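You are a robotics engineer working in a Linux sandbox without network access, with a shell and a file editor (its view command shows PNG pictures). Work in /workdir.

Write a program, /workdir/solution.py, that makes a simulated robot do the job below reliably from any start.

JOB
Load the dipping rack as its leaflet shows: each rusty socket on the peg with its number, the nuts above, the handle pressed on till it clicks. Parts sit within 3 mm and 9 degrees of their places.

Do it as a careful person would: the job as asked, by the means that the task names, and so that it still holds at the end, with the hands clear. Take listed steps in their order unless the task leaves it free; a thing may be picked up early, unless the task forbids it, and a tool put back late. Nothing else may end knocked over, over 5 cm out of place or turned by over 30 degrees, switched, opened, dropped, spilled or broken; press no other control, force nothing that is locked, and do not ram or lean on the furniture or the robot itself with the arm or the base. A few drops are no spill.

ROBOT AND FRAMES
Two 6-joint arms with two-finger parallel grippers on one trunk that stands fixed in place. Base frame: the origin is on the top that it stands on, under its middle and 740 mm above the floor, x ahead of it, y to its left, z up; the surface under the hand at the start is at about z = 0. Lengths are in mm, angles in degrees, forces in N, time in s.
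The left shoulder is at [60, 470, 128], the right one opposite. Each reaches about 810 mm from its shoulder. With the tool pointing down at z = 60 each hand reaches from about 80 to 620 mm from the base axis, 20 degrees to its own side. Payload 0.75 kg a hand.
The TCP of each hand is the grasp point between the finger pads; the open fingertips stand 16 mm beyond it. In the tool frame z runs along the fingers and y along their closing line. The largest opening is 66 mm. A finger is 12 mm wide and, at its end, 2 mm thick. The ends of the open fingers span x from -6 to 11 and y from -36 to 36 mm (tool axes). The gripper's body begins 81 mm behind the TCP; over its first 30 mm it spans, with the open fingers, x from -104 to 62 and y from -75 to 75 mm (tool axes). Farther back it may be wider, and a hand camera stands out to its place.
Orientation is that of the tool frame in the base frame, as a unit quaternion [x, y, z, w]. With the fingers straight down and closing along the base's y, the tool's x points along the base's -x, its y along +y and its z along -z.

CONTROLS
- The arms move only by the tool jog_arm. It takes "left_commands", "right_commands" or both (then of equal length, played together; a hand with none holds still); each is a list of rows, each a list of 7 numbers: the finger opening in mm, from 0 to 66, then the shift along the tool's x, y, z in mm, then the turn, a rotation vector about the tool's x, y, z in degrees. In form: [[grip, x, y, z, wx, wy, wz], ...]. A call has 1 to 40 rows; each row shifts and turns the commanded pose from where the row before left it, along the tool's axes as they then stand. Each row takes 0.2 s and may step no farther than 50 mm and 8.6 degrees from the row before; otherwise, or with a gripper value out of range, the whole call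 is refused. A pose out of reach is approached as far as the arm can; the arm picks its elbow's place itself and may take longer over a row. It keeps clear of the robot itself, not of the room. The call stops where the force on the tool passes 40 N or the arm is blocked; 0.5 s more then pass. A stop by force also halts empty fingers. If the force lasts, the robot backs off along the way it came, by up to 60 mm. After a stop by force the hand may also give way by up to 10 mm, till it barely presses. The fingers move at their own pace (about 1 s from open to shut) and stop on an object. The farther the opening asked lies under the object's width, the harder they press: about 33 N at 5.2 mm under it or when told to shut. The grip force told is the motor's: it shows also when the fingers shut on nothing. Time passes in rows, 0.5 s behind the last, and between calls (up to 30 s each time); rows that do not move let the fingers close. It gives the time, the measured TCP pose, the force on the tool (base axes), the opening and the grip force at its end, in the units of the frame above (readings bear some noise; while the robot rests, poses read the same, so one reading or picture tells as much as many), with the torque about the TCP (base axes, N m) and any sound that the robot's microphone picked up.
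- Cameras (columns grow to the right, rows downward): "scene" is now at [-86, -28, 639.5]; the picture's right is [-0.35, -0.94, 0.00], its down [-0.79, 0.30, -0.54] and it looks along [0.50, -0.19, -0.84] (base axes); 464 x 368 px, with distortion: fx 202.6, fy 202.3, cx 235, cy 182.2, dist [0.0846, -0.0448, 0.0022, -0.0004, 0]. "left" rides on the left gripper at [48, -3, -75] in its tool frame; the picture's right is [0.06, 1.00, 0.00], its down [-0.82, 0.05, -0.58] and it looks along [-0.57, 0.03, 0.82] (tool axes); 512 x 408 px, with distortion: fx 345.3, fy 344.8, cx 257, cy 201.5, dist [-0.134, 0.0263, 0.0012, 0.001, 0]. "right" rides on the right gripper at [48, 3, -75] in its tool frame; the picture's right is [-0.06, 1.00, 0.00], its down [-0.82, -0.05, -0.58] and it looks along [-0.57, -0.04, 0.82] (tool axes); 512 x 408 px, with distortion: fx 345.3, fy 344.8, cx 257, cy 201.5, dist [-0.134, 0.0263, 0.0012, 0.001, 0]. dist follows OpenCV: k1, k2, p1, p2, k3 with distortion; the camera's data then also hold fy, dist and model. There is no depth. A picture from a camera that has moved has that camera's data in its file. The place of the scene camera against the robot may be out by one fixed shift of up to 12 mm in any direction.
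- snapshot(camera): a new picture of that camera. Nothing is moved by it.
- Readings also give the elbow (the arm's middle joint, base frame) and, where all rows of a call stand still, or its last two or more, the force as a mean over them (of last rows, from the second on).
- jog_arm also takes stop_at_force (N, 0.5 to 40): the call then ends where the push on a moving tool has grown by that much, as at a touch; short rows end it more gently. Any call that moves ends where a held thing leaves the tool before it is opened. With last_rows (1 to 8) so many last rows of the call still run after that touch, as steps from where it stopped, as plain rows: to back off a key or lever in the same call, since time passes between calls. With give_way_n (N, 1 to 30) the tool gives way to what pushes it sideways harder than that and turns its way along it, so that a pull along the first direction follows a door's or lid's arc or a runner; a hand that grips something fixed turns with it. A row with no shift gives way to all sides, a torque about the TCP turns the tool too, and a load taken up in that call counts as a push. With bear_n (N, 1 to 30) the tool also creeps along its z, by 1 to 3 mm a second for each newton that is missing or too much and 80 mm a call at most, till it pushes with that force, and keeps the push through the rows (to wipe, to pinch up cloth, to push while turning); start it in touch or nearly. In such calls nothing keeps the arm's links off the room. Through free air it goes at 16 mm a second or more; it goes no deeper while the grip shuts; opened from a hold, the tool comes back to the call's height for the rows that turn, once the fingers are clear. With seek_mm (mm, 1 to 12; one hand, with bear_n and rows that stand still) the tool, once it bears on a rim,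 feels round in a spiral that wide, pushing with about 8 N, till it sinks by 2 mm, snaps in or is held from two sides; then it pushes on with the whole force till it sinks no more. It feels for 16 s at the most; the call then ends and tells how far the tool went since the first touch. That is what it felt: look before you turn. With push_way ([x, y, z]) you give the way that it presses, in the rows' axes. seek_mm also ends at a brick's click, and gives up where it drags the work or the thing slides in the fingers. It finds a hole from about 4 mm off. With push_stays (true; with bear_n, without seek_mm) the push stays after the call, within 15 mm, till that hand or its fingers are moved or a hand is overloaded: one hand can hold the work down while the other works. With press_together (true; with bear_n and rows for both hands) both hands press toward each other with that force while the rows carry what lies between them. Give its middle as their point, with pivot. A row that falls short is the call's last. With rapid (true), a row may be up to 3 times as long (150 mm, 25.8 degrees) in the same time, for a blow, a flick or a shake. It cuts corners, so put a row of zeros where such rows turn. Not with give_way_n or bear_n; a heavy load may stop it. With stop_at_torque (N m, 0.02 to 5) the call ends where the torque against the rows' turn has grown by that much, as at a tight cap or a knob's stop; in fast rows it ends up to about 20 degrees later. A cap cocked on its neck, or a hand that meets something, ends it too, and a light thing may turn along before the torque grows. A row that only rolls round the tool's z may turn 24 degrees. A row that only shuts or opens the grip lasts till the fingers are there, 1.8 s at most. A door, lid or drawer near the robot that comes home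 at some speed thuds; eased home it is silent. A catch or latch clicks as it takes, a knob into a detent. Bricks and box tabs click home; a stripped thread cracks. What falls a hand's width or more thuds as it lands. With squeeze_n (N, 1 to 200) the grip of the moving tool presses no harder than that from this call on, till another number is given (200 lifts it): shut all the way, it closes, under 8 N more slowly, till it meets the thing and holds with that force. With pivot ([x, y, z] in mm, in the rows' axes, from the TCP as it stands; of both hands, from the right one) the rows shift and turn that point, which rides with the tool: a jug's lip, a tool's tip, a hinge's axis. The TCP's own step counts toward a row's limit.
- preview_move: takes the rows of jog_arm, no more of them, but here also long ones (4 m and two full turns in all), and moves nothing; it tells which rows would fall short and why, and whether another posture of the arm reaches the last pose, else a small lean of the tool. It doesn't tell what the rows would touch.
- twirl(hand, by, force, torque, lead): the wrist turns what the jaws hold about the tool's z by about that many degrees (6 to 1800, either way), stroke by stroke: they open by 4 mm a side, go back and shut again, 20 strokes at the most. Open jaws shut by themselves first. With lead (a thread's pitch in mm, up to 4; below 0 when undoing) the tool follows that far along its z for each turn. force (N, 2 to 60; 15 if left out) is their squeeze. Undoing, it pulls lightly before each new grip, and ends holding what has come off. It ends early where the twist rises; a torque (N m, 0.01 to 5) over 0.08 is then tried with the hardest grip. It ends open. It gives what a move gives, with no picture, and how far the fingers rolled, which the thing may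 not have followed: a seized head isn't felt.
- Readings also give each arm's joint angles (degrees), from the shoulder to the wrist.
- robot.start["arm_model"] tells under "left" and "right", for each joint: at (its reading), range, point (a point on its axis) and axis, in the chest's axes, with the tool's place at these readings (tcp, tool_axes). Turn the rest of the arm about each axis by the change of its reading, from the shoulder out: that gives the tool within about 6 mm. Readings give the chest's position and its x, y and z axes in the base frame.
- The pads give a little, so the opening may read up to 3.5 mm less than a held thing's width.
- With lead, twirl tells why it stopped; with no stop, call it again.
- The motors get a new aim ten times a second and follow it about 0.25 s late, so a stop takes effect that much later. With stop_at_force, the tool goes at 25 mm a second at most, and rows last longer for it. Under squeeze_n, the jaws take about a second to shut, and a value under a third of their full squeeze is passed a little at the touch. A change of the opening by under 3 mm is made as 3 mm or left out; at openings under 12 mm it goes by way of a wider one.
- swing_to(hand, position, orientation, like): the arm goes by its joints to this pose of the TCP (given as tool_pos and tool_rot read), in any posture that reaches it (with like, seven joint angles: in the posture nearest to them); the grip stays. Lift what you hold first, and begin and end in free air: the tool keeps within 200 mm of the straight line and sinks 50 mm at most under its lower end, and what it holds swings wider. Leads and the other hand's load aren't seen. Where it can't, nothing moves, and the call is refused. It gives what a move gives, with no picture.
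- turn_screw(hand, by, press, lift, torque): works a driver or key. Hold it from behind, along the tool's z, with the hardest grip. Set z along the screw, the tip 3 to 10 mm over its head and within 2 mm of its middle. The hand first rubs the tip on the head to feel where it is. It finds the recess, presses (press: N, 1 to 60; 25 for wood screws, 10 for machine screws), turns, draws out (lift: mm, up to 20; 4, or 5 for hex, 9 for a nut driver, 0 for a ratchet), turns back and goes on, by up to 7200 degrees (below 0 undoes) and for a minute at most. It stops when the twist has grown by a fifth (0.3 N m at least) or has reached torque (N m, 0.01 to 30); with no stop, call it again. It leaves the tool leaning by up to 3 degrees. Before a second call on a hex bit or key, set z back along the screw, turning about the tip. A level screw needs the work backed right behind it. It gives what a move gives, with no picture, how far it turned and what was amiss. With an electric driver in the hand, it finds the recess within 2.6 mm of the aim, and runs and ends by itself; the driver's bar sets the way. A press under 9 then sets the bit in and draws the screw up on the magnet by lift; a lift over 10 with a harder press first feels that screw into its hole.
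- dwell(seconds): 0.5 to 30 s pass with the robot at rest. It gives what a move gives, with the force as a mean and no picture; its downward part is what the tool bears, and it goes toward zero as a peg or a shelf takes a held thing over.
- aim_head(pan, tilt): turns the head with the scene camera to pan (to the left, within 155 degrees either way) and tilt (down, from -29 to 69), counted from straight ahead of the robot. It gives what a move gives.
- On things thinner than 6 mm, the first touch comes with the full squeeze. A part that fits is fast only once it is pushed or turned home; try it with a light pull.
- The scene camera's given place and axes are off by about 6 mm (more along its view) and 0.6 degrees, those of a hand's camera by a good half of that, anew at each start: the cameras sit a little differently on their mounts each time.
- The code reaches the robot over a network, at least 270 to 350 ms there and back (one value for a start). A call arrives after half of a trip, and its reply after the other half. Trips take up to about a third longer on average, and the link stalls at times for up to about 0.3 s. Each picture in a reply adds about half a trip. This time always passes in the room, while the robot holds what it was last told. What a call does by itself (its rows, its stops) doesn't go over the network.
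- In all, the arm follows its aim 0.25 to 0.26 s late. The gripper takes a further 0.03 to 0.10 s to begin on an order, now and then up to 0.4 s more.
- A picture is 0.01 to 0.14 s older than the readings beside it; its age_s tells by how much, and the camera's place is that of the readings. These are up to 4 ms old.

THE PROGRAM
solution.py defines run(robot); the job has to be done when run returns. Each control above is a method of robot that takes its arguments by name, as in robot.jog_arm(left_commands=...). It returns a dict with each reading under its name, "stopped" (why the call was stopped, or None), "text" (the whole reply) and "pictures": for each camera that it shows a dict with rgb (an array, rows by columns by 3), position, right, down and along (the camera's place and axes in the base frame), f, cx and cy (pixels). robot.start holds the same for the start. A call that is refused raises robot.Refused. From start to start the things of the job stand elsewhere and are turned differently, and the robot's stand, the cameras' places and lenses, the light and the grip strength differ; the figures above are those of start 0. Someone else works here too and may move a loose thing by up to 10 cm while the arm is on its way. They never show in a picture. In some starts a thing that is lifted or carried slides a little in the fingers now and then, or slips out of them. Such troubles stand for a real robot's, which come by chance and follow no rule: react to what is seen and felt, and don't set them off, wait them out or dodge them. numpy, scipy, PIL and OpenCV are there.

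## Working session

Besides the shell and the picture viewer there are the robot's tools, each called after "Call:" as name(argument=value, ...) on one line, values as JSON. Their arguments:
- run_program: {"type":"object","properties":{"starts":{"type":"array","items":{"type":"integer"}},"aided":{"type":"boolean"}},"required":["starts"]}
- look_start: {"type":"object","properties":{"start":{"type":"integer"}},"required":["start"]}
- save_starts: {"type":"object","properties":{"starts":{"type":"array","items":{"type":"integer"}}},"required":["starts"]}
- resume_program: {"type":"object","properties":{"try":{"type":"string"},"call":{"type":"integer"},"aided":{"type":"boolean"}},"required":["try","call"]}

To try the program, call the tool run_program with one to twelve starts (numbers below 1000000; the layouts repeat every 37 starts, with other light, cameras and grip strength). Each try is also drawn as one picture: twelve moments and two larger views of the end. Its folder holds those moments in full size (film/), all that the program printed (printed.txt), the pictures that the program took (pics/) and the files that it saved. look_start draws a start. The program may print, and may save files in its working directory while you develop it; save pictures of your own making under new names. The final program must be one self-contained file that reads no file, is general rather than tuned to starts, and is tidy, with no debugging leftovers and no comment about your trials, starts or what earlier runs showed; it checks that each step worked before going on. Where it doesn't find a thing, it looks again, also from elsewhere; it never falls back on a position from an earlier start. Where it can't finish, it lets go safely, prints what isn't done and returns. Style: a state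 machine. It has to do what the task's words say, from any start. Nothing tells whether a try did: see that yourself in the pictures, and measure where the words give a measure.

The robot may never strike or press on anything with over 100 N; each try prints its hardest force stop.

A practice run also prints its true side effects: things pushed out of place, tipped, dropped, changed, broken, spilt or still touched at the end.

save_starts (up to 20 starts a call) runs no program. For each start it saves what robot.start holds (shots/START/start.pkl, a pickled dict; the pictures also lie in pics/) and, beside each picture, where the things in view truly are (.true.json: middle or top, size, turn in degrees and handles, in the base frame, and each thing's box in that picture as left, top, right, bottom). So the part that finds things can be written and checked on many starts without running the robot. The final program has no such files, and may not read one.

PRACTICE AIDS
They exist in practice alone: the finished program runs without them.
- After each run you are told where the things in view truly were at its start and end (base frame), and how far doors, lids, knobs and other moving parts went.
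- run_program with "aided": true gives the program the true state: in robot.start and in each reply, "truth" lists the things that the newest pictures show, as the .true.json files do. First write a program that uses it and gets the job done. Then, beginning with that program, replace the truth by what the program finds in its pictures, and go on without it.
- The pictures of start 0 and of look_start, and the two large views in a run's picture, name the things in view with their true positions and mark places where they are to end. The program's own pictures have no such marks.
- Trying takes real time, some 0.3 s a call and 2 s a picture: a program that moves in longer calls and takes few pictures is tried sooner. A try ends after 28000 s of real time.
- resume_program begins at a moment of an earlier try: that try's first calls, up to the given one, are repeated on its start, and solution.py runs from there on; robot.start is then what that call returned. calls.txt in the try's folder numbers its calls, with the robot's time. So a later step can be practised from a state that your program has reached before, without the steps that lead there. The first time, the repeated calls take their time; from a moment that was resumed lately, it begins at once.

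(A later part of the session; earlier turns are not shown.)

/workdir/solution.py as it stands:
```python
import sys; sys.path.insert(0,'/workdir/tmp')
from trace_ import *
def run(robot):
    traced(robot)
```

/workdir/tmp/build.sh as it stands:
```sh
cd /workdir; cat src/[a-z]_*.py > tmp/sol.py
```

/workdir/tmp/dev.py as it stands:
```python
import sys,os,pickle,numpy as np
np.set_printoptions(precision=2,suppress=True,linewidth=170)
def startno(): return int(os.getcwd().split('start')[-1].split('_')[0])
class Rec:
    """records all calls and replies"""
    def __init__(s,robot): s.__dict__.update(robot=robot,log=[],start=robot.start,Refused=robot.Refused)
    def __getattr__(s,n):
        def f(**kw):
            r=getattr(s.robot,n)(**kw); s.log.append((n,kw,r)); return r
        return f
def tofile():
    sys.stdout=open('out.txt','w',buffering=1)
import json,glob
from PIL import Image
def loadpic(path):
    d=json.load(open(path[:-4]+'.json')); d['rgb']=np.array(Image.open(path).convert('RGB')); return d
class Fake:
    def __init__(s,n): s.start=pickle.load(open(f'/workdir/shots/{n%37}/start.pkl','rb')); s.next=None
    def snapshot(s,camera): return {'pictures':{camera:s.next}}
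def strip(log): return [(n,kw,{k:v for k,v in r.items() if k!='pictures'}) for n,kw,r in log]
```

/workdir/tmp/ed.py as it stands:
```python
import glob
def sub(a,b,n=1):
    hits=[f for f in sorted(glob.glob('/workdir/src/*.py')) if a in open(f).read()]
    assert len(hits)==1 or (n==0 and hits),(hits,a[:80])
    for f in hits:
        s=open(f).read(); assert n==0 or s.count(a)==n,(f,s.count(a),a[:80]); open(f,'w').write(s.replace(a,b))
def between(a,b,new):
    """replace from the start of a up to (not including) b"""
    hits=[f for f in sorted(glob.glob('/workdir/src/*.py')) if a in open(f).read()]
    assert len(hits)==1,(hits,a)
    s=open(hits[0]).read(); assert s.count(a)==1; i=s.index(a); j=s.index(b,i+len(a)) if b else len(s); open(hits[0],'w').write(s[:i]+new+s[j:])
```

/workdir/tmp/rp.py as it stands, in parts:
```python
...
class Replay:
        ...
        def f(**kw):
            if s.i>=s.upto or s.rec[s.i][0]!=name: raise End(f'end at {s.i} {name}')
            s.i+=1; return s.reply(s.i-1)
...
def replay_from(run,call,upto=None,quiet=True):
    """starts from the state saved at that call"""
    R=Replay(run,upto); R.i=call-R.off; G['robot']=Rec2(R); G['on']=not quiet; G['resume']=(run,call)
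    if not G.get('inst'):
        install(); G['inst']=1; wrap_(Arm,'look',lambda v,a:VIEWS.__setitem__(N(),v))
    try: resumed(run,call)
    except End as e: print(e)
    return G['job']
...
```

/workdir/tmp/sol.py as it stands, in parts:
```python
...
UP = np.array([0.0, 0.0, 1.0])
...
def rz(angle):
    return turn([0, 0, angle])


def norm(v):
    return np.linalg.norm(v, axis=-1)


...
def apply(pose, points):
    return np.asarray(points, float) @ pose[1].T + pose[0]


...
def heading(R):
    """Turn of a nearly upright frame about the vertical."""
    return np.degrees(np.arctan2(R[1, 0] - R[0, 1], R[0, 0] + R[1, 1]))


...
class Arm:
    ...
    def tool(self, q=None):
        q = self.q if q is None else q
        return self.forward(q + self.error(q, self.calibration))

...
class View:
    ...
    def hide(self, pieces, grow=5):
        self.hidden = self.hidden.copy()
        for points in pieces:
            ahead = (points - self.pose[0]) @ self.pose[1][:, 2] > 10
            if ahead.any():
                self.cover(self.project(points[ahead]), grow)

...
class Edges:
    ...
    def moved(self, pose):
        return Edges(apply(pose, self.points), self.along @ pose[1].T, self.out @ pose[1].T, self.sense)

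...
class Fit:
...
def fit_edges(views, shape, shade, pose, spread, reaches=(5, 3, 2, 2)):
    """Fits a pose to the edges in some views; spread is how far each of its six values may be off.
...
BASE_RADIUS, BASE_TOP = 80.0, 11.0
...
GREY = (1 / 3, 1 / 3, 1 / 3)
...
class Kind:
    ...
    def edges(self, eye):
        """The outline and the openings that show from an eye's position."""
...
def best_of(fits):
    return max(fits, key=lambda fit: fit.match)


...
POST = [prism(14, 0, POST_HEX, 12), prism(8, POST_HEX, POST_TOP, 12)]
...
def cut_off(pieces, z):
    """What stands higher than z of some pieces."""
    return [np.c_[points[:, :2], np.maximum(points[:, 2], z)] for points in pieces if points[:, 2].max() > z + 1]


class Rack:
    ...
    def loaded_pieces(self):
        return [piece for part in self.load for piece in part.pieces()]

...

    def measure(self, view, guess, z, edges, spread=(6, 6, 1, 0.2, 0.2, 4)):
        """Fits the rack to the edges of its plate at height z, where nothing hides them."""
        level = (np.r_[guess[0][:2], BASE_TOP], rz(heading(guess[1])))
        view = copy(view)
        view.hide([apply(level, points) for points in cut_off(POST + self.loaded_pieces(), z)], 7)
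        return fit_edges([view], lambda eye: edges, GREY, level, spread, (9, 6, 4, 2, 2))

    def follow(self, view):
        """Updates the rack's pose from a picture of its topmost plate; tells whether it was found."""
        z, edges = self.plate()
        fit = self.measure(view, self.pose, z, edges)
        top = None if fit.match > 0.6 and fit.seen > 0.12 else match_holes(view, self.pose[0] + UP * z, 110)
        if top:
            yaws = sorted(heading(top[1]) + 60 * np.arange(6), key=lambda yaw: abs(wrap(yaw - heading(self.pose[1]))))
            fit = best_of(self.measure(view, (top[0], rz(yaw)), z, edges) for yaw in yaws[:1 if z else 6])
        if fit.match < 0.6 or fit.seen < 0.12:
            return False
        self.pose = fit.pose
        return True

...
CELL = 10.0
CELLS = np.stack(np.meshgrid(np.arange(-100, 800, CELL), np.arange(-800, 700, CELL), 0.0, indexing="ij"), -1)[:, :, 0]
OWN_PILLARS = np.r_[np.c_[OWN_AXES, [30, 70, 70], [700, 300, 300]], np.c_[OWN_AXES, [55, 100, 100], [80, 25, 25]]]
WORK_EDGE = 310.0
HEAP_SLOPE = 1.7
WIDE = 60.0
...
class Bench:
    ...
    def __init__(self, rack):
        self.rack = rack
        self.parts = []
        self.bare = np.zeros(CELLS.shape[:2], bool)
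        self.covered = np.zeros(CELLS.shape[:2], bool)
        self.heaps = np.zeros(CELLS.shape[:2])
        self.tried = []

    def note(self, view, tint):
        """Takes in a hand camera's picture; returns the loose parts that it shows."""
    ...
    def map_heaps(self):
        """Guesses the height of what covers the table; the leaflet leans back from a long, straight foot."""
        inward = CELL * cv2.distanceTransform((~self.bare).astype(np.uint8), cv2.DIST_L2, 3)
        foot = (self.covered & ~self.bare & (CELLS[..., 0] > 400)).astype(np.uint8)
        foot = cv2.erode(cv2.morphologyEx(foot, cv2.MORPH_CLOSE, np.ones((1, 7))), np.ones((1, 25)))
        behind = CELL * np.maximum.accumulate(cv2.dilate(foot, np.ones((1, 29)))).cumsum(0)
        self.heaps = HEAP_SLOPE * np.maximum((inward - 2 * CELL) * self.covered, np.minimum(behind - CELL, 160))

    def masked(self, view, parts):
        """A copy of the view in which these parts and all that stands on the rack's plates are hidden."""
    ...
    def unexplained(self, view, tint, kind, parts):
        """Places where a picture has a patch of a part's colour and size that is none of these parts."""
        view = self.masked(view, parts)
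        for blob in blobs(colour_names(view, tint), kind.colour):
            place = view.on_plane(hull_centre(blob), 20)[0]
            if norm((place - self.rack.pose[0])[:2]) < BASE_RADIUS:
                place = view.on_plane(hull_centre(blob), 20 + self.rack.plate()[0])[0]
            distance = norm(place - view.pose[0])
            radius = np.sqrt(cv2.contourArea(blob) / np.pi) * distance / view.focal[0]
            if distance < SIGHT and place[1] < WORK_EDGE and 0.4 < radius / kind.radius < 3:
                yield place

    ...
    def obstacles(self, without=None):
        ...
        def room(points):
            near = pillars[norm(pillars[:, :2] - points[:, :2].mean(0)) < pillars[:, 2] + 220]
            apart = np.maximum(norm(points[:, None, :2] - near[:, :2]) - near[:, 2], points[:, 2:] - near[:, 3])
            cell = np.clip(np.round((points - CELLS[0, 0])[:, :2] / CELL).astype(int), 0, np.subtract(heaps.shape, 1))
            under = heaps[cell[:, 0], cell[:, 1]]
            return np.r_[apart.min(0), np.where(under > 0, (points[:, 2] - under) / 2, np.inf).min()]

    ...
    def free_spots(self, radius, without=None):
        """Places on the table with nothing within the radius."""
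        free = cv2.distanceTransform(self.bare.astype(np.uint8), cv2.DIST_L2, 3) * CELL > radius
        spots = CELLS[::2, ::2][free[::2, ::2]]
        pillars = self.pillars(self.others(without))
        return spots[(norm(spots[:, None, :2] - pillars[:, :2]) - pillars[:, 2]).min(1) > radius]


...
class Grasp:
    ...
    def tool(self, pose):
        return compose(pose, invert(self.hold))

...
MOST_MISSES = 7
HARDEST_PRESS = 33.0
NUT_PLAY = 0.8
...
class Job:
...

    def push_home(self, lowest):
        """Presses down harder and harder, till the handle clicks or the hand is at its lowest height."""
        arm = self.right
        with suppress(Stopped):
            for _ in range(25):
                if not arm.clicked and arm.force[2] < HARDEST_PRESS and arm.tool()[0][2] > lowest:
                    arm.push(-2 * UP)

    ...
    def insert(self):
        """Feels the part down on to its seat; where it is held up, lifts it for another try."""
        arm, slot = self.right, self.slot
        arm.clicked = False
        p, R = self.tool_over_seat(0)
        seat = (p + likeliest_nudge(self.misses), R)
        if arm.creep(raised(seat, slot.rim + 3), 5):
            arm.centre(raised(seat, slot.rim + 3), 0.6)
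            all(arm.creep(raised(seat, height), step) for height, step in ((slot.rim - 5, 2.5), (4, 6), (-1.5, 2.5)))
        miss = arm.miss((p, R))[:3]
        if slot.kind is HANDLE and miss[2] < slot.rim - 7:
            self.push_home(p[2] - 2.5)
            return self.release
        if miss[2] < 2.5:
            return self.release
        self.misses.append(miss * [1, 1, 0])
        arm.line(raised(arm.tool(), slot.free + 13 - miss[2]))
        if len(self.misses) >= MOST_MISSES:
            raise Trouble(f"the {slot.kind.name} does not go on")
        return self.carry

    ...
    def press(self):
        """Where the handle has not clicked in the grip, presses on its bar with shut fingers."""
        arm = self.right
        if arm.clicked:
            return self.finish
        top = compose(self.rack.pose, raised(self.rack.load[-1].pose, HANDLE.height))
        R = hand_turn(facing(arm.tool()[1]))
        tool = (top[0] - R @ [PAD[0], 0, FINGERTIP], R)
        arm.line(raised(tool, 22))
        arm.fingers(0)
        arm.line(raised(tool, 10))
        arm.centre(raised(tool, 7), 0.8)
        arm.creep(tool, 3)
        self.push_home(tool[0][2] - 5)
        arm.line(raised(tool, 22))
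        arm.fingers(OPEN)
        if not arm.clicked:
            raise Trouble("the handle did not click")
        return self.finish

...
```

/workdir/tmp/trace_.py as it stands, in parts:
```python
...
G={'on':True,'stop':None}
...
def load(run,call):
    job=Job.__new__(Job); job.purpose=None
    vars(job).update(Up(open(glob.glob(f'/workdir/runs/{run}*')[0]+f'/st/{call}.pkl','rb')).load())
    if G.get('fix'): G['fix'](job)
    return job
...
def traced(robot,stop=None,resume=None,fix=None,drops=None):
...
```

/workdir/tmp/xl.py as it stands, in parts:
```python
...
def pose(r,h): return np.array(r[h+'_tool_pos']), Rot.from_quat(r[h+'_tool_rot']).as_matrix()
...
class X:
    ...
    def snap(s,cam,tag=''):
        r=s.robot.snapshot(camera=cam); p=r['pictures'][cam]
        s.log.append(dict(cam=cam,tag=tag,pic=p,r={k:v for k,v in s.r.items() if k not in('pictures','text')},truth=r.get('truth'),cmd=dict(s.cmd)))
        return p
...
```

```bash
cd /workdir/tmp; python - <<'E'
from ed import *
between('    def measure(self, view, guess, z, edges','    def follow(','''    def measure(self, view, guess, z, edges, spread):
        """Fits the rack to the edges of its plate at height z, where nothing hides them.

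        The deck tips on the post under an uneven load, so the pose is levelled about the deck's hub.
        """
        level, hub = (np.r_[guess[0][:2], BASE_TOP], rz(heading(guess[1]))), UP * (z + 8)
        view = copy(view)
        view.hide([apply(level, points) for points in cut_off(POST + self.loaded_pieces(), z)], 7)
        lowered = edges.moved((-hub, np.eye(3)))
        fit = fit_edges([view], lambda eye: lowered, GREY, (level[0] + hub, level[1]), spread, (9, 6, 4, 2, 2))
        return Fit((fit.pose[0] - hub, rz(heading(fit.pose[1]))), fit.match, fit.seen)

''')
sub('''        fit = self.measure(view, self.pose, z, edges)
''','''        spread = (6, 6, 1, *[1.0 if z else 0.2] * 2, 4)
        fit = self.measure(view, self.pose, z, edges, spread)
''')
sub('''            fit = best_of(self.measure(view, (top[0], rz(yaw)), z, edges) for yaw in yaws[:1 if z else 6])''','''            fit = best_of(self.measure(view, (top[0], rz(yaw)), z, edges, spread) for yaw in yaws[:1 if z else 6])''')
E
bash build.sh; ls ../runs/025_start27/st | sort -n | tail -4 | tr '\n' ' '; python - <<'E' 2>&1 | grep -E "rack m|seated|end at"
from rp import *
for c,u in ((635,677),(676,695)):
    try: replay_from('025_start27',c,u,quiet=False)
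    except Exception as e: print(e)
E
awk -F'[][]' '$2>=862 && $2<=935 || /Setback/ && p {print; p=1; next} {p=0}' ../runs/025_start36/out.txt | grep -v "play 16\|== plan " | cut -c1-130; python - <<'E'
import pickle
for run in ('025_start26','025_start36'):
    st,log=pickle.load(open(f'/workdir/runs/{run}/log.pkl','rb'))
    for i,(n,kw,r) in enumerate(log):
        if isinstance(r,dict) and r.get('stopped'):
            for j in range(i-(4 if '26' in run else 0),i+1):
                r=log[j][2]; print(run,j+1,len(log[j][1].get('right_commands',[])),r['right_tool_pos'],r['right_wrist_force'],r['right_joint angles'],r.get('heard'),r['stopped'] and r['stopped'][:90])
E
```

```text
569.pkl 606.pkl 635.pkl 676.pkl [663]   rack m 0.85 s 0.43 d [ 0.3 -0.4 -0.6] 0.1
[676]   rack m 0.91 s 0.80 d [-0.6 -0.1  0.2] 0.0
[676]   seated m 0.93 s 1.00 [ 0.  -0.7 -1.2] lean 1.8 hd 0.0
end at 677 jog_arm
[694]   rack m 0.87 s 0.47 d [ 1.4  0.2 -0.9] -0.4
end at 694 jog_arm
[863]   creep False miss [ 0.7 -0.6  1.4] F 6.3/0.7
[863]   -> release [ 0.7 -0.6 -0.1] []
[863] == release nut t 1154.5 cpu 60
[866] == verify nut t 1161.4 cpu 60
[867]   rack m 0.92 s 0.80 d [-0.1 -0.1 -0.1] 0.7
[867]   seated m 0.88 s 1.00 [-0.7 -0.5 -0.2] lean 0.7 hd -0.8
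[867] == inspect nut t 1161.4 cpu 60
[870]   at [ 211.8 -511.8   -0.7] lean 0.0 hd 38.8
[870] == plan_shift nut t 1170.2 cpu 61
[871]    set_down right facing 9 tilt 24 lean 0 width 23.9
[871] == pick nut t 1170.2 cpu 61
[873]   confirm m 0.89 s 1.00 d [0.7 1.6 0.3]
[879]   centre miss [ 0.4 -0.2  0.4 -0.   0.1 -0.4]
[880]   gap 23.0
[882]   held m 0.83 d [ 0.1  0.7 -0.4] turn [-0.1 -0.6  0.6]
[882] == set_down nut t 1191.1 cpu 62
[884]   held m 0.85 d [ 0.1 -0.1 -0.2] turn [0.1 0.  0.2]
[890]   creep False miss [ 2.7 -0.5  2.5] F 8.4/1.7
[893] == inspect nut t 1209.8 cpu 62
[895]   at [ 464.2 -600.5    0.4] lean 0.0 hd 14.8
[895]    carry right facing -75 tilt 0 lean 0 width 23.9
[895] == pick nut t 1213.0 cpu 62
Setback: the right arm stopped: stopped in row 10 (right hand): the arm was blocked (hand on something outside); the commanded pos
[896] == recover nut t 1217.2 cpu 63
[897] == inspect nut t 1218.5 cpu 63
Setback: the right arm stopped: stopped in row 18 (right hand): the force on the tool passed its limit at 40 N (the readings are f
[898] == recover nut t 1222.9 cpu 63
[899] == inspect nut t 1224.2 cpu 63
[901]   at [ 463.9 -601.1   -0. ] lean 0.0 hd 14.9
[901] == plan_shift nut t 1228.6 cpu 63
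[901]    set_down right facing -75 tilt 36 lean 0 width 23.9
[901] == pick nut t 1228.6 cpu 64
[903]   confirm m 0.93 s 1.00 d [-0.2 -0.8  0.4]
[910]   centre miss [ 0.1  0.1  1.  -0.4  0.1  0.1]
[911]   gap 23.4
[913]   held m 0.86 d [-0.3  0.7  0.2] turn [-0.4  0.4 -0.2]
[913] == set_down nut t 1248.0 cpu 64
[915]   held m 0.86 d [-0.1 -0.   0.2] turn [-0.1 -0.3 -0. ]
[922]   creep False miss [-0.7  0.   2.3] F 9.9/2.1
[925] == inspect nut t 1266.5 cpu 65
[927]   at [ 458.8 -578.6    0. ] lean 0.0 hd 30.5
[927]    carry right facing 61 tilt 12 lean 0 width 23.9
[927] == pick nut t 1269.3 cpu 65
[929]   confirm m 0.93 s 1.00 d [-0.4  0.6 -0.3]
025_start26 921 1 [317.5, -90.6, 110.9] [-4.9, -11.2, 23.3] [54.5, 19.8, 0.0, 85.7, 3.2, 71.3, -36.6] None None
025_start26 922 1 [317.5, -90.5, 110.8] [-4.5, -11.4, 26.7] [54.5, 19.7, 0.0, 85.8, 3.2, 71.1, -36.6] None None
025_start26 923 1 [317.5, -90.5, 110.7] [-5.3, -12.3, 29.9] [54.5, 19.7, 0.0, 85.9, 3.2, 70.9, -36.6] None None
025_start26 924 1 [317.5, -90.5, 110.7] [-7.7, -13.9, 31.6] [54.5, 19.6, 0.0, 86.0, 3.2, 70.8, -36.6] None None
025_start26 925 1 [317.5, -90.6, 111.1] [-1.6, 0.2, 2.9] [54.5, 19.6, 0.0, 86.0, 3.2, 70.8, -36.6] None stopped in row 1 (right hand): the force on the tool passed its limit at 43 N (the reading
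025_start36 896 10 [486.4, -542.5, 81.2] [3.7, -0.1, 0.2] [-9.8, 17.0, 0.0, 96.0, 0.4, 63.6, 54.5] None stopped in row 10 (right hand): the arm was blocked (hand on something outside); the comma
025_start36 898 19 [441.1, -573.1, 88.2] [-2.0, 1.5, -0.4] [-16.2, 11.8, 0.0, 102.1, 2.2, 65.9, -37.9] None stopped in row 18 (right hand): the force on the tool passed its limit at 40 N (the readin
```

```bash
cd /workdir/tmp; python - <<'E'
from ed import *
sub('WORK_EDGE = 310.0\n','WORK_EDGES = (-500.0, 310.0)\nNEAREST_WALL = -625.0\n')
sub('place[1] < WORK_EDGE and','place[1] < WORK_EDGES[1] and')
sub('''        self.tried = []

    def note''','''        self.wall = NEAREST_WALL
        self.tried = []

    def note''')
sub('''np.minimum(behind - CELL, 160))
''','''np.minimum(behind - CELL, 160))
        self.wall = min(NEAREST_WALL, CELLS[0, (self.bare.sum(0) > 15).argmax(), 1] + 2 * CELL)
''')
sub('''            return np.r_[apart.min(0), np.where(under > 0, (points[:, 2] - under) / 2, np.inf).min()]''','''            above = np.where(under > 0, (points[:, 2] - under) / 2, np.inf)
            return np.r_[apart.min(0), above.min(), points[:, 1].min() - self.wall]''')
sub('''        spots = CELLS[::2, ::2][free[::2, ::2]]
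''','''        free &= (CELLS[..., 1] > WORK_EDGES[0]) & (CELLS[..., 1] < WORK_EDGES[1] - radius)
        spots = CELLS[::2, ::2][free[::2, ::2]]
''')
E
bash build.sh; python - <<'E'
from rp import *
class R: Refused=Exception
G['robot']=R(); o=[]
for d in sorted(glob.glob('/workdir/runs/025_*')):
    run=os.path.basename(d); cs=sorted(int(f.split('/')[-1][:-4]) for f in glob.glob(d+'/st/*.pkl'))
    b=load(run,cs[-1]).bench; y=CELLS[0,(b.bare.sum(0)>15).argmax(),1]
    st,log=pickle.load(open(d+'/log.pkl','rb')); s=''
    for i,(n,kw,r) in enumerate(log):
        if isinstance(r,dict) and 'snap' in str(r.get('heard')): s+=' snap@%d grip %.0f Fbefore %s after %s z %.1f>%.1f'%(i+1,r['right_finger_gap'],log[i-1][2]['right_wrist_force'],r['right_wrist_force'][2],log[i-1][2]['right_tool_pos'][2],r['right_tool_pos'][2])
    print(run[-2:],y,s)
E
tail -22 ../runs/025_start26/out.txt | cut -c1-100
```

```text
25 -640.0  snap@874 grip 23 Fbefore [-2.0, -4.3, 21.6] after 20.7 z 112.5>110.8
26 -640.0  snap@941 grip 0 Fbefore [-1.2, -1.3, 17.7] after 20.5 z 146.3>145.8
27 -630.0 
28 -640.0  snap@1012 grip 23 Fbefore [-0.3, -2.2, 18.8] after 20.6 z 111.3>110.3
29 -730.0  snap@960 grip 23 Fbefore [-2.7, -4.6, 19.3] after 21.1 z 111.2>110.3
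30 -630.0  snap@898 grip 0 Fbefore [-2.4, -0.8, 16.6] after 16.7 z 143.5>143.6
31 -630.0  snap@1027 grip 23 Fbefore [-0.3, -1.2, 22.2] after 22.6 z 110.2>109.1
32 -630.0  snap@880 grip 0 Fbefore [-1.3, -0.5, 17.5] after 20.4 z 145.2>144.7
33 -640.0  snap@946 grip 0 Fbefore [-0.8, -0.9, 18.5] after 20.7 z 145.3>145.3
34 -640.0  snap@1127 grip 0 Fbefore [-0.9, -0.1, 19.4] after 19.0 z 146.4>145.6
35 -630.0  snap@1058 grip 0 Fbefore [-1.6, -1.6, 17.8] after 18.2 z 143.2>142.6
36 -640.0  snap@1131 grip 23 Fbefore [-6.4, -8.8, 23.5] after 25.0 z 110.2>109.3
[921]   push z 109.8 [317.08 -96.38] [ -4.9 -11.2  23.3]
[922]   push z 109.7 [317.07 -96.28] [ -4.5 -11.4  26.7]
[923]   push z 109.6 [317.07 -96.28] [ -5.3 -12.3  29.9]
[924]   push z 109.6 [317.07 -96.28] [ -7.7 -13.9  31.6]
[925]   -> release [0.9 0.3 0.7] []
[925] == release handle t 1306.9 cpu 71
[925]   play 12
[928] == verify handle t 1312.4 cpu 71
[929]   rack m 0.94 s 0.57 d [ 0.2 -0.1 -0.1] -0.1
[929]   seated m 0.86 s 1.00 [ 0.2 -0.5  1.9] lean 0.4 hd -0.1
[929] == press  t 1312.4 cpu 71
[931]   gap 0.0
[932]   centre miss [ 0.4  0.3  3.1  0.3 -0.   0.2]
[936]   creep False miss [0.6 0.3 3.3] F 12.3/2.6
[937]   push z 145.7 [316.23 -98.22] [-1.  -1.8 15.1]
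[938]   push z 145.7 [316.32 -98.22] [-1.4 -2.5 16.5]
[939]   push z 145.5 [316.51 -98.01] [-1.8 -2.9 17.4]
[940]   push z 145.4 [316.59 -98.01] [-1.2 -1.3 17.7]
[941]   HEARD snap
[941]   push z 144.9 [316.7  -98.11] [-3.6 -5.9 20.5]
[943] == finish  t 1331.6 cpu 71
The rack is loaded.
```

```bash
cd /workdir/tmp; python - <<'E'
from ed import *
sub('''    def push_home(self, lowest):
        """Presses down harder and harder, till the handle clicks or the hand is at its lowest height."""''','''    def push_home(self, lowest, hardest):
        """Presses down harder and harder, till the handle clicks or the hand reaches a height or a force."""''')
sub('arm.force[2] < HARDEST_PRESS and','norm(arm.force) < hardest and')
sub('self.push_home(p[2] - 2.5)','self.push_home(p[2] - 2.5, GRIP_PRESS)')
sub('self.push_home(tool[0][2] - 5)','self.push_home(tool[0][2] - 5, TOP_PRESS)')
sub('HARDEST_PRESS = 33.0','GRIP_PRESS, TOP_PRESS = 25.0, 35.0')
E
bash build.sh; cat > wrapper_drops.py <<'E'
import sys; sys.path.insert(0,'/workdir/tmp')
from trace_ import *
def run(robot):
    n=startno(); rng=np.random.default_rng(n); G['cap']=3200; G['wall']=4200
    slots=[s for s in range(16) if rng.random()<(.15 if s==7 else .5 if s in(0,15) else .3)]
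    traced(robot,drops={s:int(rng.integers(7,30)) for s in slots})
E
cp wrapper_drops.py ../solution.py; grep -n "def startno" -A3 dev.py
```

```text
3:def startno(): return int(os.getcwd().split('start')[-1].split('_')[0])
4-class Rec:
5-    """records all calls and replies"""
6-    def __init__(s,robot): s.__dict__.update(robot=robot,log=[],start=robot.start,Refused=robot.Refused)
```

Call:
run_program(starts=[37,38,41,42,43,44,45,46,52,64])

```text
start 37: the program ran to its end; ended at 456 s after 287 calls; force stops 0; side effects: none; picture: runs/026_start37/film.png
truly, at the start (base frame, mm): rusty size twelve socket middle [260.0, 28.0, 13.0], turned -160.0 degrees; rusty size fourteen socket middle [298.0, 119.0, 14.0], turned 33.0 degrees; rusty size seventeen socket middle [493.0, 187.0, 15.0], turned -98.0 degrees; rusty size nineteen socket middle [394.0, 39.0, 16.0], turned 145.0 degrees; rusty size twenty-two socket middle [472.0, -40.0, 17.0], turned -135.0 degrees; rusty size twenty-four socket middle [182.0, -134.0, 18.0], turned -32.0 degrees; long grey tube middle [412.0, 140.0, 22.0], turned -83.0 degrees; blue peg deck middle [440.0, -280.0, 13.0], turned -90.0 degrees; big rusty nut middle [259.0, -452.0, 7.0], turned -42.0 degrees; big rusty nut middle [351.0, -381.0, 7.0], turned 146.0 degrees; big rusty nut middle [338.0, -483.0, 7.0], turned -148.0 degrees; big rusty nut middle [414.0, -459.0, 7.0], turned 74.0 degrees; big rusty nut middle [447.0, -149.0, 7.0], turned -65.0 degrees; big rusty nut middle [287.0, -224.0, 7.0], turned -69.0 degrees; short black collar middle [187.0, 126.0, 7.0], turned -62.0 degrees; orange lifting handle middle [329.0, 226.0, 12.0], turned 141.0 degrees
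truly, at the end (base frame, mm): rusty size twelve socket middle [260.0, 28.0, 13.0], turned -160.0 degrees; rusty size fourteen socket middle [298.0, 119.0, 14.0], turned 33.0 degrees; rusty size seventeen socket middle [493.0, 187.0, 15.0], turned -98.0 degrees; rusty size nineteen socket middle [394.0, 39.0, 16.0], turned 145.0 degrees; rusty size twenty-two socket middle [479.0, -399.0, 15.0], turned 165.0 degrees; rusty size twenty-four socket middle [361.0, -76.0, 29.0], turned 120.0 degrees; long grey tube middle [320.0, -101.0, 33.0], turned -141.0 degrees; blue peg deck middle [440.0, -280.0, 13.0], turned -90.0 degrees; big rusty nut middle [259.0, -452.0, 7.0], turned -42.0 degrees; big rusty nut middle [351.0, -381.0, 7.0], turned 146.0 degrees; big rusty nut middle [338.0, -483.0, 7.0], turned -148.0 degrees; big rusty nut middle [414.0, -459.0, 7.0], turned 74.0 degrees; big rusty nut middle [447.0, -149.0, 7.0], turned -65.0 degrees; big rusty nut middle [287.0, -224.0, 7.0], turned -69.0 degrees; short black collar middle [187.0, 126.0, 7.0], turned -62.0 degrees; orange lifting handle middle [329.0, 226.0, 12.0], turned 141.0 degrees

start 38: the program ran to its end; ended at 1586 s after 1109 calls; force stops 0; side effects: none; picture: runs/026_start38/film.png
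truly, at the start (base frame, mm): rusty size twelve socket middle [314.0, 40.0, 13.0], turned -162.0 degrees; rusty size fourteen socket middle [176.0, -247.0, 14.0], turned 94.0 degrees; rusty size seventeen socket middle [273.0, 181.0, 15.0], turned 134.0 degrees; rusty size nineteen socket middle [171.0, 191.0, 16.0], turned 141.0 degrees; rusty size twenty-two socket middle [401.0, 0.0, 17.0], turned 171.0 degrees; rusty size twenty-four socket middle [51.0, -143.0, 18.0], turned 2.0 degrees; long grey tube middle [438.0, 62.0, 22.0], turned -169.0 degrees; blue peg deck middle [482.0, -341.0, 13.0], turned -20.0 degrees; big rusty nut middle [171.0, 63.0, 7.0], turned 0.0 degrees; big rusty nut middle [406.0, -209.0, 7.0], turned -105.0 degrees; big rusty nut middle [230.0, -245.0, 7.0], turned 8.0 degrees; big rusty nut middle [61.0, -245.0, 7.0], turned 112.0 degrees; big rusty nut middle [406.0, -474.0, 7.0], turned 151.0 degrees; big rusty nut middle [255.0, -433.0, 7.0], turned 41.0 degrees; short black collar middle [186.0, 293.0, 7.0], turned 152.0 degrees; orange lifting handle middle [291.0, -249.0, 12.0], turned -16.0 degrees
truly, at the end (base frame, mm): rusty size twelve socket middle [270.0, -52.0, 24.0], turned 91.0 degrees; rusty size fourteen socket middle [228.0, -76.0, 25.0], turned -31.0 degrees; blue peg deck middle [270.0, -100.0, 68.0], turned 31.0 degrees; big rusty nut middle [228.0, -76.0, 67.0], turned -149.0 degrees; big rusty nut middle [269.0, -52.0, 67.0], turned 151.0 degrees; big rusty nut middle [311.0, -75.0, 67.0], turned -148.0 degrees; big rusty nut middle [229.0, -124.0, 67.0], turned 32.0 degrees; big rusty nut middle [271.0, -147.0, 67.0], turned 151.0 degrees; short black collar middle [270.0, -99.0, 87.0], turned 31.0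 degrees; orange lifting handle middle [270.0, -100.0, 111.0], turned -91.0 degrees; grey middle plate middle [355.0, 370.0, 16.0], turned -90.0 degrees; batten rest middle [400.0, 383.0, 7.0], turned -90.0 degrees; red cover plate middle [445.0, 383.0, 17.0], turned -90.0 degrees; short silver collar middle [293.0, 440.0, 6.0], turned -90.0 degrees; short silver collar middle [293.0, 495.0, 6.0], turned -90.0 degrees; wing nut middle [215.0, 359.0, 9.0], turned -90.0 degrees

start 41: the program ran to its end; ended at 1543 s after 1185 calls; force stops 0; side effects: none; picture: runs/026_start41/film.png
truly, at the start (base frame, mm): rusty size twelve socket middle [93.0, -17.0, 13.0], turned 59.0 degrees; rusty size fourteen socket middle [92.0, -138.0, 14.0], turned -31.0 degrees; rusty size seventeen socket middle [384.0, 263.0, 15.0], turned 59.0 degrees; rusty size nineteen socket middle [251.0, 265.0, 16.0], turned -96.0 degrees; rusty size twenty-two socket middle [345.0, 83.0, 17.0], turned 100.0 degrees; rusty size twenty-four socket middle [436.0, 83.0, 18.0], turned 81.0 degrees; long grey tube middle [138.0, 74.0, 22.0], turned -110.0 degrees; blue peg deck middle [423.0, -300.0, 13.0], turned -94.0 degrees; big rusty nut middle [300.0, -425.0, 7.0], turned -38.0 degrees; big rusty nut middle [182.0, -203.0, 7.0], turned -10.0 degrees; big rusty nut middle [246.0, -263.0, 7.0], turned -155.0 degrees; big rusty nut middle [405.0, 33.0, 7.0], turned 166.0 degrees; big rusty nut middle [284.0, -372.0, 7.0], turned 20.0 degrees; big rusty nut middle [414.0, -406.0, 7.0], turned 95.0 degrees; short black collar middle [221.0, 99.0, 7.0], turned -96.0 degrees; orange lifting handle middle [270.0, 191.0, 12.0], turned 161.0 degrees
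truly, at the end (base frame, mm): rusty size twelve socket middle [320.0, -52.0, 24.0], turned 180.0 degrees; rusty size fourteen socket middle [279.0, -76.0, 25.0], turned -120.0 degrees; rusty size seventeen socket middle [279.0, -124.0, 26.0], turned -60.0 degrees; rusty size nineteen socket middle [321.0, -147.0, 27.0], turned -90.0 degrees; rusty size twenty-two socket middle [362.0, -123.0, 28.0], turned -30.0 degrees; rusty size twenty-four socket middle [362.0, -76.0, 29.0], turned -150.0 degrees; long grey tube middle [320.0, -100.0, 33.0], turned -162.0 degrees; blue peg deck middle [320.0, -99.0, 68.0], turned -90.0 degrees; big rusty nut middle [362.0, -123.0, 67.0], turned -150.0 degrees; big rusty nut middle [320.0, -51.0, 67.0], turned -148.0 degrees; big rusty nut middle [278.0, -76.0, 67.0], turned 151.0 degrees; big rusty nut middle [361.0, -74.0, 67.0], turned -90.0 degrees; big rusty nut middle [279.0, -123.0, 67.0], turned 31.0 degrees; big rusty nut middle [321.0, -147.0, 67.0], turned -149.0 degrees; short black collar middle [320.0, -99.0, 87.0], turned -114.0 degrees; orange lifting handle middle [320.0, -100.0, 111.0], turned 90.0 degrees

start 42: the program ran to its end; ended at 579 s after 463 calls; force stops 0; side effects: none; picture: runs/026_start42/film.png
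truly, at the start (base frame, mm): rusty size twelve socket middle [152.0, 17.0, 13.0], turned 13.0 degrees; rusty size fourteen socket middle [186.0, 113.0, 14.0], turned -152.0 degrees; rusty size seventeen socket middle [94.0, 80.0, 15.0], turned 49.0 degrees; rusty size nineteen socket middle [291.0, 245.0, 16.0], turned -141.0 degrees; rusty size twenty-two socket middle [259.0, 300.0, 17.0], turned 96.0 degrees; rusty size twenty-four socket middle [283.0, 107.0, 18.0], turned 36.0 degrees; long grey tube middle [441.0, -42.0, 22.0], turned 175.0 degrees; blue peg deck middle [529.0, -394.0, 13.0], turned 60.0 degrees; big rusty nut middle [297.0, -485.0, 7.0], turned -86.0 degrees; big rusty nut middle [383.0, -290.0, 7.0], turned 174.0 degrees; big rusty nut middle [322.0, -316.0, 7.0], turned 155.0 degrees; big rusty nut middle [403.0, -348.0, 7.0], turned 78.0 degrees; big rusty nut middle [480.0, -158.0, 7.0], turned -96.0 degrees; big rusty nut middle [91.0, -280.0, 7.0], turned 44.0 degrees; short black collar middle [338.0, 68.0, 7.0], turned 18.0 degrees; orange lifting handle middle [444.0, 65.0, 12.0], turned -53.0 degrees
truly, at the end (base frame, mm): rusty size twelve socket middle [152.0, 17.0, 13.0], turned 13.0 degrees; rusty size fourteen socket middle [186.0, 113.0, 14.0], turned -152.0 degrees; rusty size seventeen socket middle [71.0, 35.0, 12.0], turned -35.0 degrees; rusty size nineteen socket middle [319.0, -148.0, 27.0], turned 180.0 degrees; rusty size twenty-two socket middle [361.0, -124.0, 28.0], turned 150.0 degrees; rusty size twenty-four socket middle [361.0, -77.0, 29.0], turned 120.0 degrees; long grey tube middle [320.0, -101.0, 33.0], turned 177.0 degrees; blue peg deck middle [529.0, -394.0, 13.0], turned 60.0 degrees; big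 rusty nut middle [297.0, -485.0, 7.0], turned -86.0 degrees; big rusty nut middle [383.0, -290.0, 7.0], turned 174.0 degrees; big rusty nut middle [322.0, -316.0, 7.0], turned 155.0 degrees; big rusty nut middle [403.0, -348.0, 7.0], turned 78.0 degrees; big rusty nut middle [480.0, -158.0, 7.0], turned -96.0 degrees; big rusty nut middle [91.0, -280.0, 7.0], turned 44.0 degrees; short black collar middle [338.0, 68.0, 7.0], turned 18.0 degrees; orange lifting handle middle [444.0, 65.0, 12.0], turned -53.0 degrees

start 43: the program ran to its end; ended at 21 s after 16 calls; force stops 0; side effects: none; picture: runs/026_start43/film.png
truly, at the start (base frame, mm): rusty size twelve socket middle [420.0, -84.0, 13.0], turned 124.0 degrees; rusty size fourteen socket middle [72.0, -237.0, 14.0], turned 125.0 degrees; rusty size seventeen socket middle [163.0, -4.0, 15.0], turned -161.0 degrees; rusty size nineteen socket middle [131.0, -134.0, 16.0], turned -90.0 degrees; rusty size twenty-two socket middle [449.0, -278.0, 17.0], turned 4.0 degrees; rusty size twenty-four socket middle [212.0, 90.0, 18.0], turned 75.0 degrees; long grey tube middle [322.0, 50.0, 22.0], turned 153.0 degrees; blue peg deck middle [348.0, -407.0, 13.0], turned -89.0 degrees; big rusty nut middle [222.0, -555.0, 7.0], turned 119.0 degrees; big rusty nut middle [222.0, -463.0, 7.0], turned -88.0 degrees; big rusty nut middle [528.0, -432.0, 7.0], turned -36.0 degrees; big rusty nut middle [226.0, 4.0, 7.0], turned 172.0 degrees; big rusty nut middle [404.0, -511.0, 7.0], turned 166.0 degrees; big rusty nut middle [479.0, -188.0, 7.0], turned 172.0 degrees; short black collar middle [339.0, -52.0, 7.0], turned -85.0 degrees; orange lifting handle middle [419.0, 73.0, 12.0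], turned -16.0 degrees
truly, at the end (base frame, mm): rusty size twelve socket middle [420.0, -84.0, 13.0], turned 124.0 degrees; rusty size fourteen socket middle [72.0, -237.0, 14.0], turned 125.0 degrees; rusty size seventeen socket middle [163.0, -4.0, 15.0], turned -161.0 degrees; rusty size nineteen socket middle [131.0, -134.0, 16.0], turned -90.0 degrees; rusty size twenty-two socket middle [449.0, -278.0, 17.0], turned 4.0 degrees; rusty size twenty-four socket middle [212.0, 90.0, 18.0], turned 75.0 degrees; long grey tube middle [322.0, 50.0, 22.0], turned 153.0 degrees; blue peg deck middle [348.0, -407.0, 13.0], turned -89.0 degrees; big rusty nut middle [222.0, -555.0, 7.0], turned 119.0 degrees; big rusty nut middle [222.0, -463.0, 7.0], turned -88.0 degrees; big rusty nut middle [528.0, -432.0, 7.0], turned -36.0 degrees; big rusty nut middle [226.0, 4.0, 7.0], turned 172.0 degrees; big rusty nut middle [404.0, -511.0, 7.0], turned 166.0 degrees; big rusty nut middle [479.0, -188.0, 7.0], turned 172.0 degrees; short black collar middle [339.0, -52.0, 7.0], turned -85.0 degrees; orange lifting handle middle [419.0, 73.0, 12.0], turned -16.0 degrees

start 44: the program ran to its end; ended at 1924 s after 1406 calls; force stops 0; side effects: none; picture: runs/026_start44/film.png
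truly, at the start (base frame, mm): rusty size twelve socket middle [173.0, 242.0, 13.0], turned -59.0 degrees; rusty size fourteen socket middle [149.0, 83.0, 14.0], turned -118.0 degrees; rusty size seventeen socket middle [448.0, 49.0, 15.0], turned -143.0 degrees; rusty size nineteen socket middle [201.0, 92.0, 16.0], turned 112.0 degrees; rusty size twenty-two socket middle [123.0, 140.0, 17.0], turned 163.0 degrees; rusty size twenty-four socket middle [334.0, 37.0, 18.0], turned 49.0 degrees; long grey tube middle [207.0, -191.0, 22.0], turned 157.0 degrees; blue peg deck middle [435.0, -302.0, 13.0], turned 168.0 degrees; big rusty nut middle [128.0, -363.0, 7.0], turned 105.0 degrees; big rusty nut middle [484.0, -110.0, 7.0], turned -24.0 degrees; big rusty nut middle [212.0, -416.0, 7.0], turned 89.0 degrees; big rusty nut middle [470.0, -16.0, 7.0], turned -29.0 degrees; big rusty nut middle [126.0, -87.0, 7.0], turned -138.0 degrees; big rusty nut middle [116.0, -235.0, 7.0], turned 128.0 degrees; short black collar middle [287.0, 99.0, 7.0], turned -157.0 degrees; orange lifting handle middle [277.0, 155.0, 12.0], turned -5.0 degrees
truly, at the end (base frame, mm): rusty size twelve socket middle [320.0, -52.0, 24.0], turned -180.0 degrees; rusty size fourteen socket middle [279.0, -76.0, 25.0], turned 150.0 degrees; rusty size nineteen socket middle [320.0, -148.0, 27.0], turned 91.0 degrees; rusty size twenty-two socket middle [361.0, -124.0, 28.0], turned -30.0 degrees; blue peg deck middle [320.0, -100.0, 68.0], turned -149.0 degrees; big rusty nut middle [321.0, -147.0, 67.0], turned 151.0 degrees; big rusty nut middle [361.0, -75.0, 67.0], turned 90.0 degrees; big rusty nut middle [319.0, -51.0, 67.0], turned -149.0 degrees; big rusty nut middle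 [278.0, -77.0, 67.0], turned 154.0 degrees; big rusty nut middle [279.0, -124.0, 67.0], turned 92.0 degrees; short black collar middle [320.0, -100.0, 87.0], turned 153.0 degrees; orange lifting handle middle [320.0, -100.0, 111.0], turned 90.0 degrees; grey middle plate middle [405.0, 370.0, 16.0], turned -90.0 degrees; short silver collar middle [343.0, 440.0, 6.0], turned -90.0 degrees; wing nut middle [265.0, 359.0, 9.0], turned -90.0 degrees; batten rest middle [450.0, 383.0, 7.0], turned -90.0 degrees

start 45: the program ran to its end; ended at 1112 s after 759 calls; force stops 0; side effects: none; picture: runs/026_start45/film.png
truly, at the start (base frame, mm): rusty size twelve socket middle [409.0, -30.0, 13.0], turned 28.0 degrees; rusty size fourteen socket middle [445.0, -178.0, 14.0], turned 4.0 degrees; rusty size seventeen socket middle [455.0, -80.0, 15.0], turned 36.0 degrees; rusty size nineteen socket middle [320.0, 187.0, 16.0], turned 152.0 degrees; rusty size twenty-two socket middle [301.0, 63.0, 17.0], turned 129.0 degrees; rusty size twenty-four socket middle [280.0, -58.0, 18.0], turned 87.0 degrees; long grey tube middle [175.0, 76.0, 22.0], turned -114.0 degrees; blue peg deck middle [418.0, -366.0, 13.0], turned -89.0 degrees; big rusty nut middle [270.0, -417.0, 7.0], turned 159.0 degrees; big rusty nut middle [178.0, -268.0, 7.0], turned -170.0 degrees; big rusty nut middle [484.0, -507.0, 7.0], turned -173.0 degrees; big rusty nut middle [111.0, -216.0, 7.0], turned 32.0 degrees; big rusty nut middle [303.0, -320.0, 7.0], turned 132.0 degrees; big rusty nut middle [318.0, -514.0, 7.0], turned -152.0 degrees; short black collar middle [300.0, 9.0, 7.0], turned 98.0 degrees; orange lifting handle middle [88.0, -124.0, 12.0],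 turned -148.0 degrees
truly, at the end (base frame, mm): rusty size fourteen socket middle [279.0, -176.0, 25.0], turned -30.0 degrees; rusty size seventeen socket middle [279.0, -224.0, 26.0], turned 30.0 degrees; rusty size nineteen socket middle [320.0, -248.0, 27.0], turned 90.0 degrees; rusty size twenty-two socket middle [362.0, -224.0, 28.0], turned 150.0 degrees; long grey tube middle [320.0, -200.0, 33.0], turned -140.0 degrees; blue peg deck middle [320.0, -200.0, 68.0], turned -28.0 degrees; big rusty nut middle [279.0, -224.0, 67.0], turned -149.0 degrees; big rusty nut middle [318.0, -151.0, 66.0], turned -147.0 degrees; big rusty nut middle [363.0, -223.0, 67.0], turned 31.0 degrees; big rusty nut middle [278.0, -177.0, 67.0], turned -27.0 degrees; big rusty nut middle [361.0, -175.0, 67.0], turned -27.0 degrees; big rusty nut middle [322.0, -248.0, 67.0], turned -29.0 degrees; short black collar middle [320.0, -200.0, 87.0], turned 89.0 degrees; orange lifting handle middle [320.0, -200.0, 111.0], turned -90.0 degrees; short silver collar middle [343.0, 395.0, 6.0], turned -90.0 degrees; short silver collar middle [343.0, 340.0, 6.0], turned -90.0 degrees

start 46: the program ran to its end; ended at 1629 s after 1151 calls; force stops 0; side effects: none; picture: runs/026_start46/film.png
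truly, at the start (base frame, mm): rusty size twelve socket middle [140.0, -105.0, 13.0], turned -33.0 degrees; rusty size fourteen socket middle [204.0, -114.0, 14.0], turned -120.0 degrees; rusty size seventeen socket middle [159.0, 27.0, 15.0], turned 172.0 degrees; rusty size nineteen socket middle [212.0, 126.0, 16.0], turned -7.0 degrees; rusty size twenty-two socket middle [257.0, -243.0, 17.0], turned -81.0 degrees; rusty size twenty-four socket middle [413.0, 256.0, 18.0], turned -135.0 degrees; long grey tube middle [297.0, 194.0, 22.0], turned 109.0 degrees; blue peg deck middle [444.0, -289.0, 13.0], turned -95.0 degrees; big rusty nut middle [473.0, -152.0, 7.0], turned -175.0 degrees; big rusty nut middle [132.0, -252.0, 7.0], turned -93.0 degrees; big rusty nut middle [198.0, -431.0, 7.0], turned 104.0 degrees; big rusty nut middle [256.0, -398.0, 7.0], turned -68.0 degrees; big rusty nut middle [293.0, -317.0, 7.0], turned -134.0 degrees; big rusty nut middle [365.0, -472.0, 7.0], turned 167.0 degrees; short black collar middle [481.0, 51.0, 7.0], turned 115.0 degrees; orange lifting handle middle [374.0, 54.0, 12.0], turned 77.0 degrees
truly, at the end (base frame, mm): rusty size fourteen socket middle [279.0, -76.0, 25.0], turned 150.0 degrees; rusty size nineteen socket middle [320.0, -147.0, 27.0], turned 0.0 degrees; rusty size twenty-two socket middle [361.0, -124.0, 28.0], turned -120.0 degrees; blue peg deck middle [320.0, -100.0, 68.0], turned -91.0 degrees; big rusty nut middle [279.0, -74.0, 67.0], turned -31.0 degrees; big rusty nut middle [318.0, -147.0, 67.0], turned 150.0 degrees; big rusty nut middle [278.0, -122.0, 67.0], turned -30.0 degrees; big rusty nut middle [321.0, -51.0, 67.0], turned 150.0 degrees; big rusty nut middle [361.0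, -124.0, 67.0], turned -30.0 degrees; orange lifting handle middle [320.0, -100.0, 111.0], turned 89.0 degrees; grey middle plate middle [405.0, 371.0, 16.0], turned -90.0 degrees; short silver collar middle [343.0, 440.0, 6.0], turned -90.0 degrees; wing nut middle [265.0, 359.0, 9.0], turned -90.0 degrees; wing nut middle [265.0, 427.0, 9.0], turned -90.0 degrees; batten rest middle [450.0, 383.0, 7.0], turned -90.0 degrees; short silver collar middle [343.0, 495.0, 6.0], turned -90.0 degrees

start 52: the program ran to its end; ended at 1485 s after 1152 calls; force stops 0; side effects: none; picture: runs/026_start52/film.png
truly, at the start (base frame, mm): rusty size twelve socket middle [438.0, 151.0, 13.0], turned -104.0 degrees; rusty size fourteen socket middle [498.0, 59.0, 14.0], turned -89.0 degrees; rusty size seventeen socket middle [429.0, 69.0, 15.0], turned 134.0 degrees; rusty size nineteen socket middle [114.0, 154.0, 16.0], turned 60.0 degrees; rusty size twenty-two socket middle [477.0, 204.0, 17.0], turned -10.0 degrees; rusty size twenty-four socket middle [133.0, -59.0, 18.0], turned 157.0 degrees; long grey tube middle [492.0, -105.0, 22.0], turned -23.0 degrees; blue peg deck middle [410.0, -306.0, 13.0], turned -93.0 degrees; big rusty nut middle [134.0, -247.0, 7.0], turned -157.0 degrees; big rusty nut middle [293.0, -292.0, 7.0], turned -137.0 degrees; big rusty nut middle [304.0, -363.0, 7.0], turned -122.0 degrees; big rusty nut middle [137.0, 47.0, 7.0], turned 54.0 degrees; big rusty nut middle [454.0, -425.0, 7.0], turned 77.0 degrees; big rusty nut middle [179.0, -465.0, 7.0], turned 5.0 degrees; short black collar middle [293.0, 227.0, 7.0], turned 39.0 degrees; orange lifting handle middle [288.0, 102.0, 12.0], turned -154.0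 degrees
truly, at the end (base frame, mm): rusty size twelve socket middle [320.0, -52.0, 24.0], turned 93.0 degrees; rusty size fourteen socket middle [278.0, -76.0, 25.0], turned 150.0 degrees; rusty size seventeen socket middle [279.0, -124.0, 26.0], turned 30.0 degrees; rusty size nineteen socket middle [320.0, -148.0, 27.0], turned 179.0 degrees; rusty size twenty-two socket middle [361.0, -124.0, 28.0], turned -30.0 degrees; blue peg deck middle [320.0, -100.0, 68.0], turned -149.0 degrees; big rusty nut middle [279.0, -77.0, 66.0], turned 150.0 degrees; big rusty nut middle [362.0, -75.0, 67.0], turned -29.0 degrees; big rusty nut middle [279.0, -124.0, 67.0], turned -88.0 degrees; big rusty nut middle [319.0, -52.0, 66.0], turned -88.0 degrees; big rusty nut middle [320.0, -147.0, 67.0], turned -149.0 degrees; big rusty nut middle [179.0, -465.0, 7.0], turned 5.0 degrees; short black collar middle [293.0, 227.0, 7.0], turned 39.0 degrees; orange lifting handle middle [288.0, 102.0, 12.0], turned -154.0 degrees; grey middle plate middle [405.0, 371.0, 16.0], turned -90.0 degrees; short silver collar middle [343.0, 440.0, 6.0], turned -90.0 degrees

start 64: the program ran to its end; ended at 2859 s after 2059 calls; force stops 0; side effects: none; picture: runs/026_start64/film.png
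truly, at the start (base frame, mm): rusty size twelve socket middle [125.0, 63.0, 13.0], turned -38.0 degrees; rusty size fourteen socket middle [237.0, 31.0, 14.0], turned 90.0 degrees; rusty size seventeen socket middle [434.0, 113.0, 15.0], turned 20.0 degrees; rusty size nineteen socket middle [285.0, 21.0, 16.0], turned -21.0 degrees; rusty size twenty-two socket middle [337.0, 207.0, 17.0], turned 161.0 degrees; rusty size twenty-four socket middle [545.0, 190.0, 18.0], turned -118.0 degrees; long grey tube middle [219.0, 115.0, 22.0], turned 153.0 degrees; blue peg deck middle [419.0, -268.0, 13.0], turned -93.0 degrees; big rusty nut middle [288.0, -250.0, 7.0], turned -80.0 degrees; big rusty nut middle [503.0, -453.0, 7.0], turned 79.0 degrees; big rusty nut middle [419.0, -421.0, 7.0], turned 175.0 degrees; big rusty nut middle [477.0, -396.0, 7.0], turned 77.0 degrees; big rusty nut middle [130.0, -65.0, 7.0], turned 89.0 degrees; big rusty nut middle [176.0, -274.0, 7.0], turned -66.0 degrees; short black collar middle [331.0, 135.0, 7.0], turned -68.0 degrees; orange lifting handle middle [498.0, 33.0, 12.0], turned 92.0 degrees
truly, at the end (base frame, mm): rusty size twelve socket middle [320.0, -52.0, 24.0], turned 179.0 degrees; rusty size fourteen socket middle [278.0, -75.0, 25.0], turned 60.0 degrees; rusty size seventeen socket middle [279.0, -123.0, 26.0], turned -61.0 degrees; rusty size nineteen socket middle [320.0, -147.0, 27.0], turned -90.0 degrees; rusty size twenty-two socket middle [362.0, -124.0, 28.0], turned 150.0 degrees; blue peg deck middle [320.0, -100.0, 68.0], turned -96.0 degrees; big rusty nut middle [324.0, -129.0, 67.0], turned -174.0 degrees; big rusty nut middle [402.0, -218.0, 7.0], turned 60.0 degrees; big rusty nut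 middle [276.0, -119.0, 67.0], turned -155.0 degrees; big rusty nut middle [324.0, -52.0, 67.0], turned 25.0 degrees; big rusty nut middle [364.0, -79.0, 67.0], turned -155.0 degrees; big rusty nut middle [281.0, -72.0, 67.0], turned 25.0 degrees; short black collar middle [331.0, 135.0, 7.0], turned -68.0 degrees; orange lifting handle middle [498.0, 33.0, 12.0], turned 92.0 degrees; grey middle plate middle [405.0, 371.0, 16.0], turned -90.0 degrees; short silver collar middle [343.0, 440.0, 6.0], turned -90.0 degrees
```

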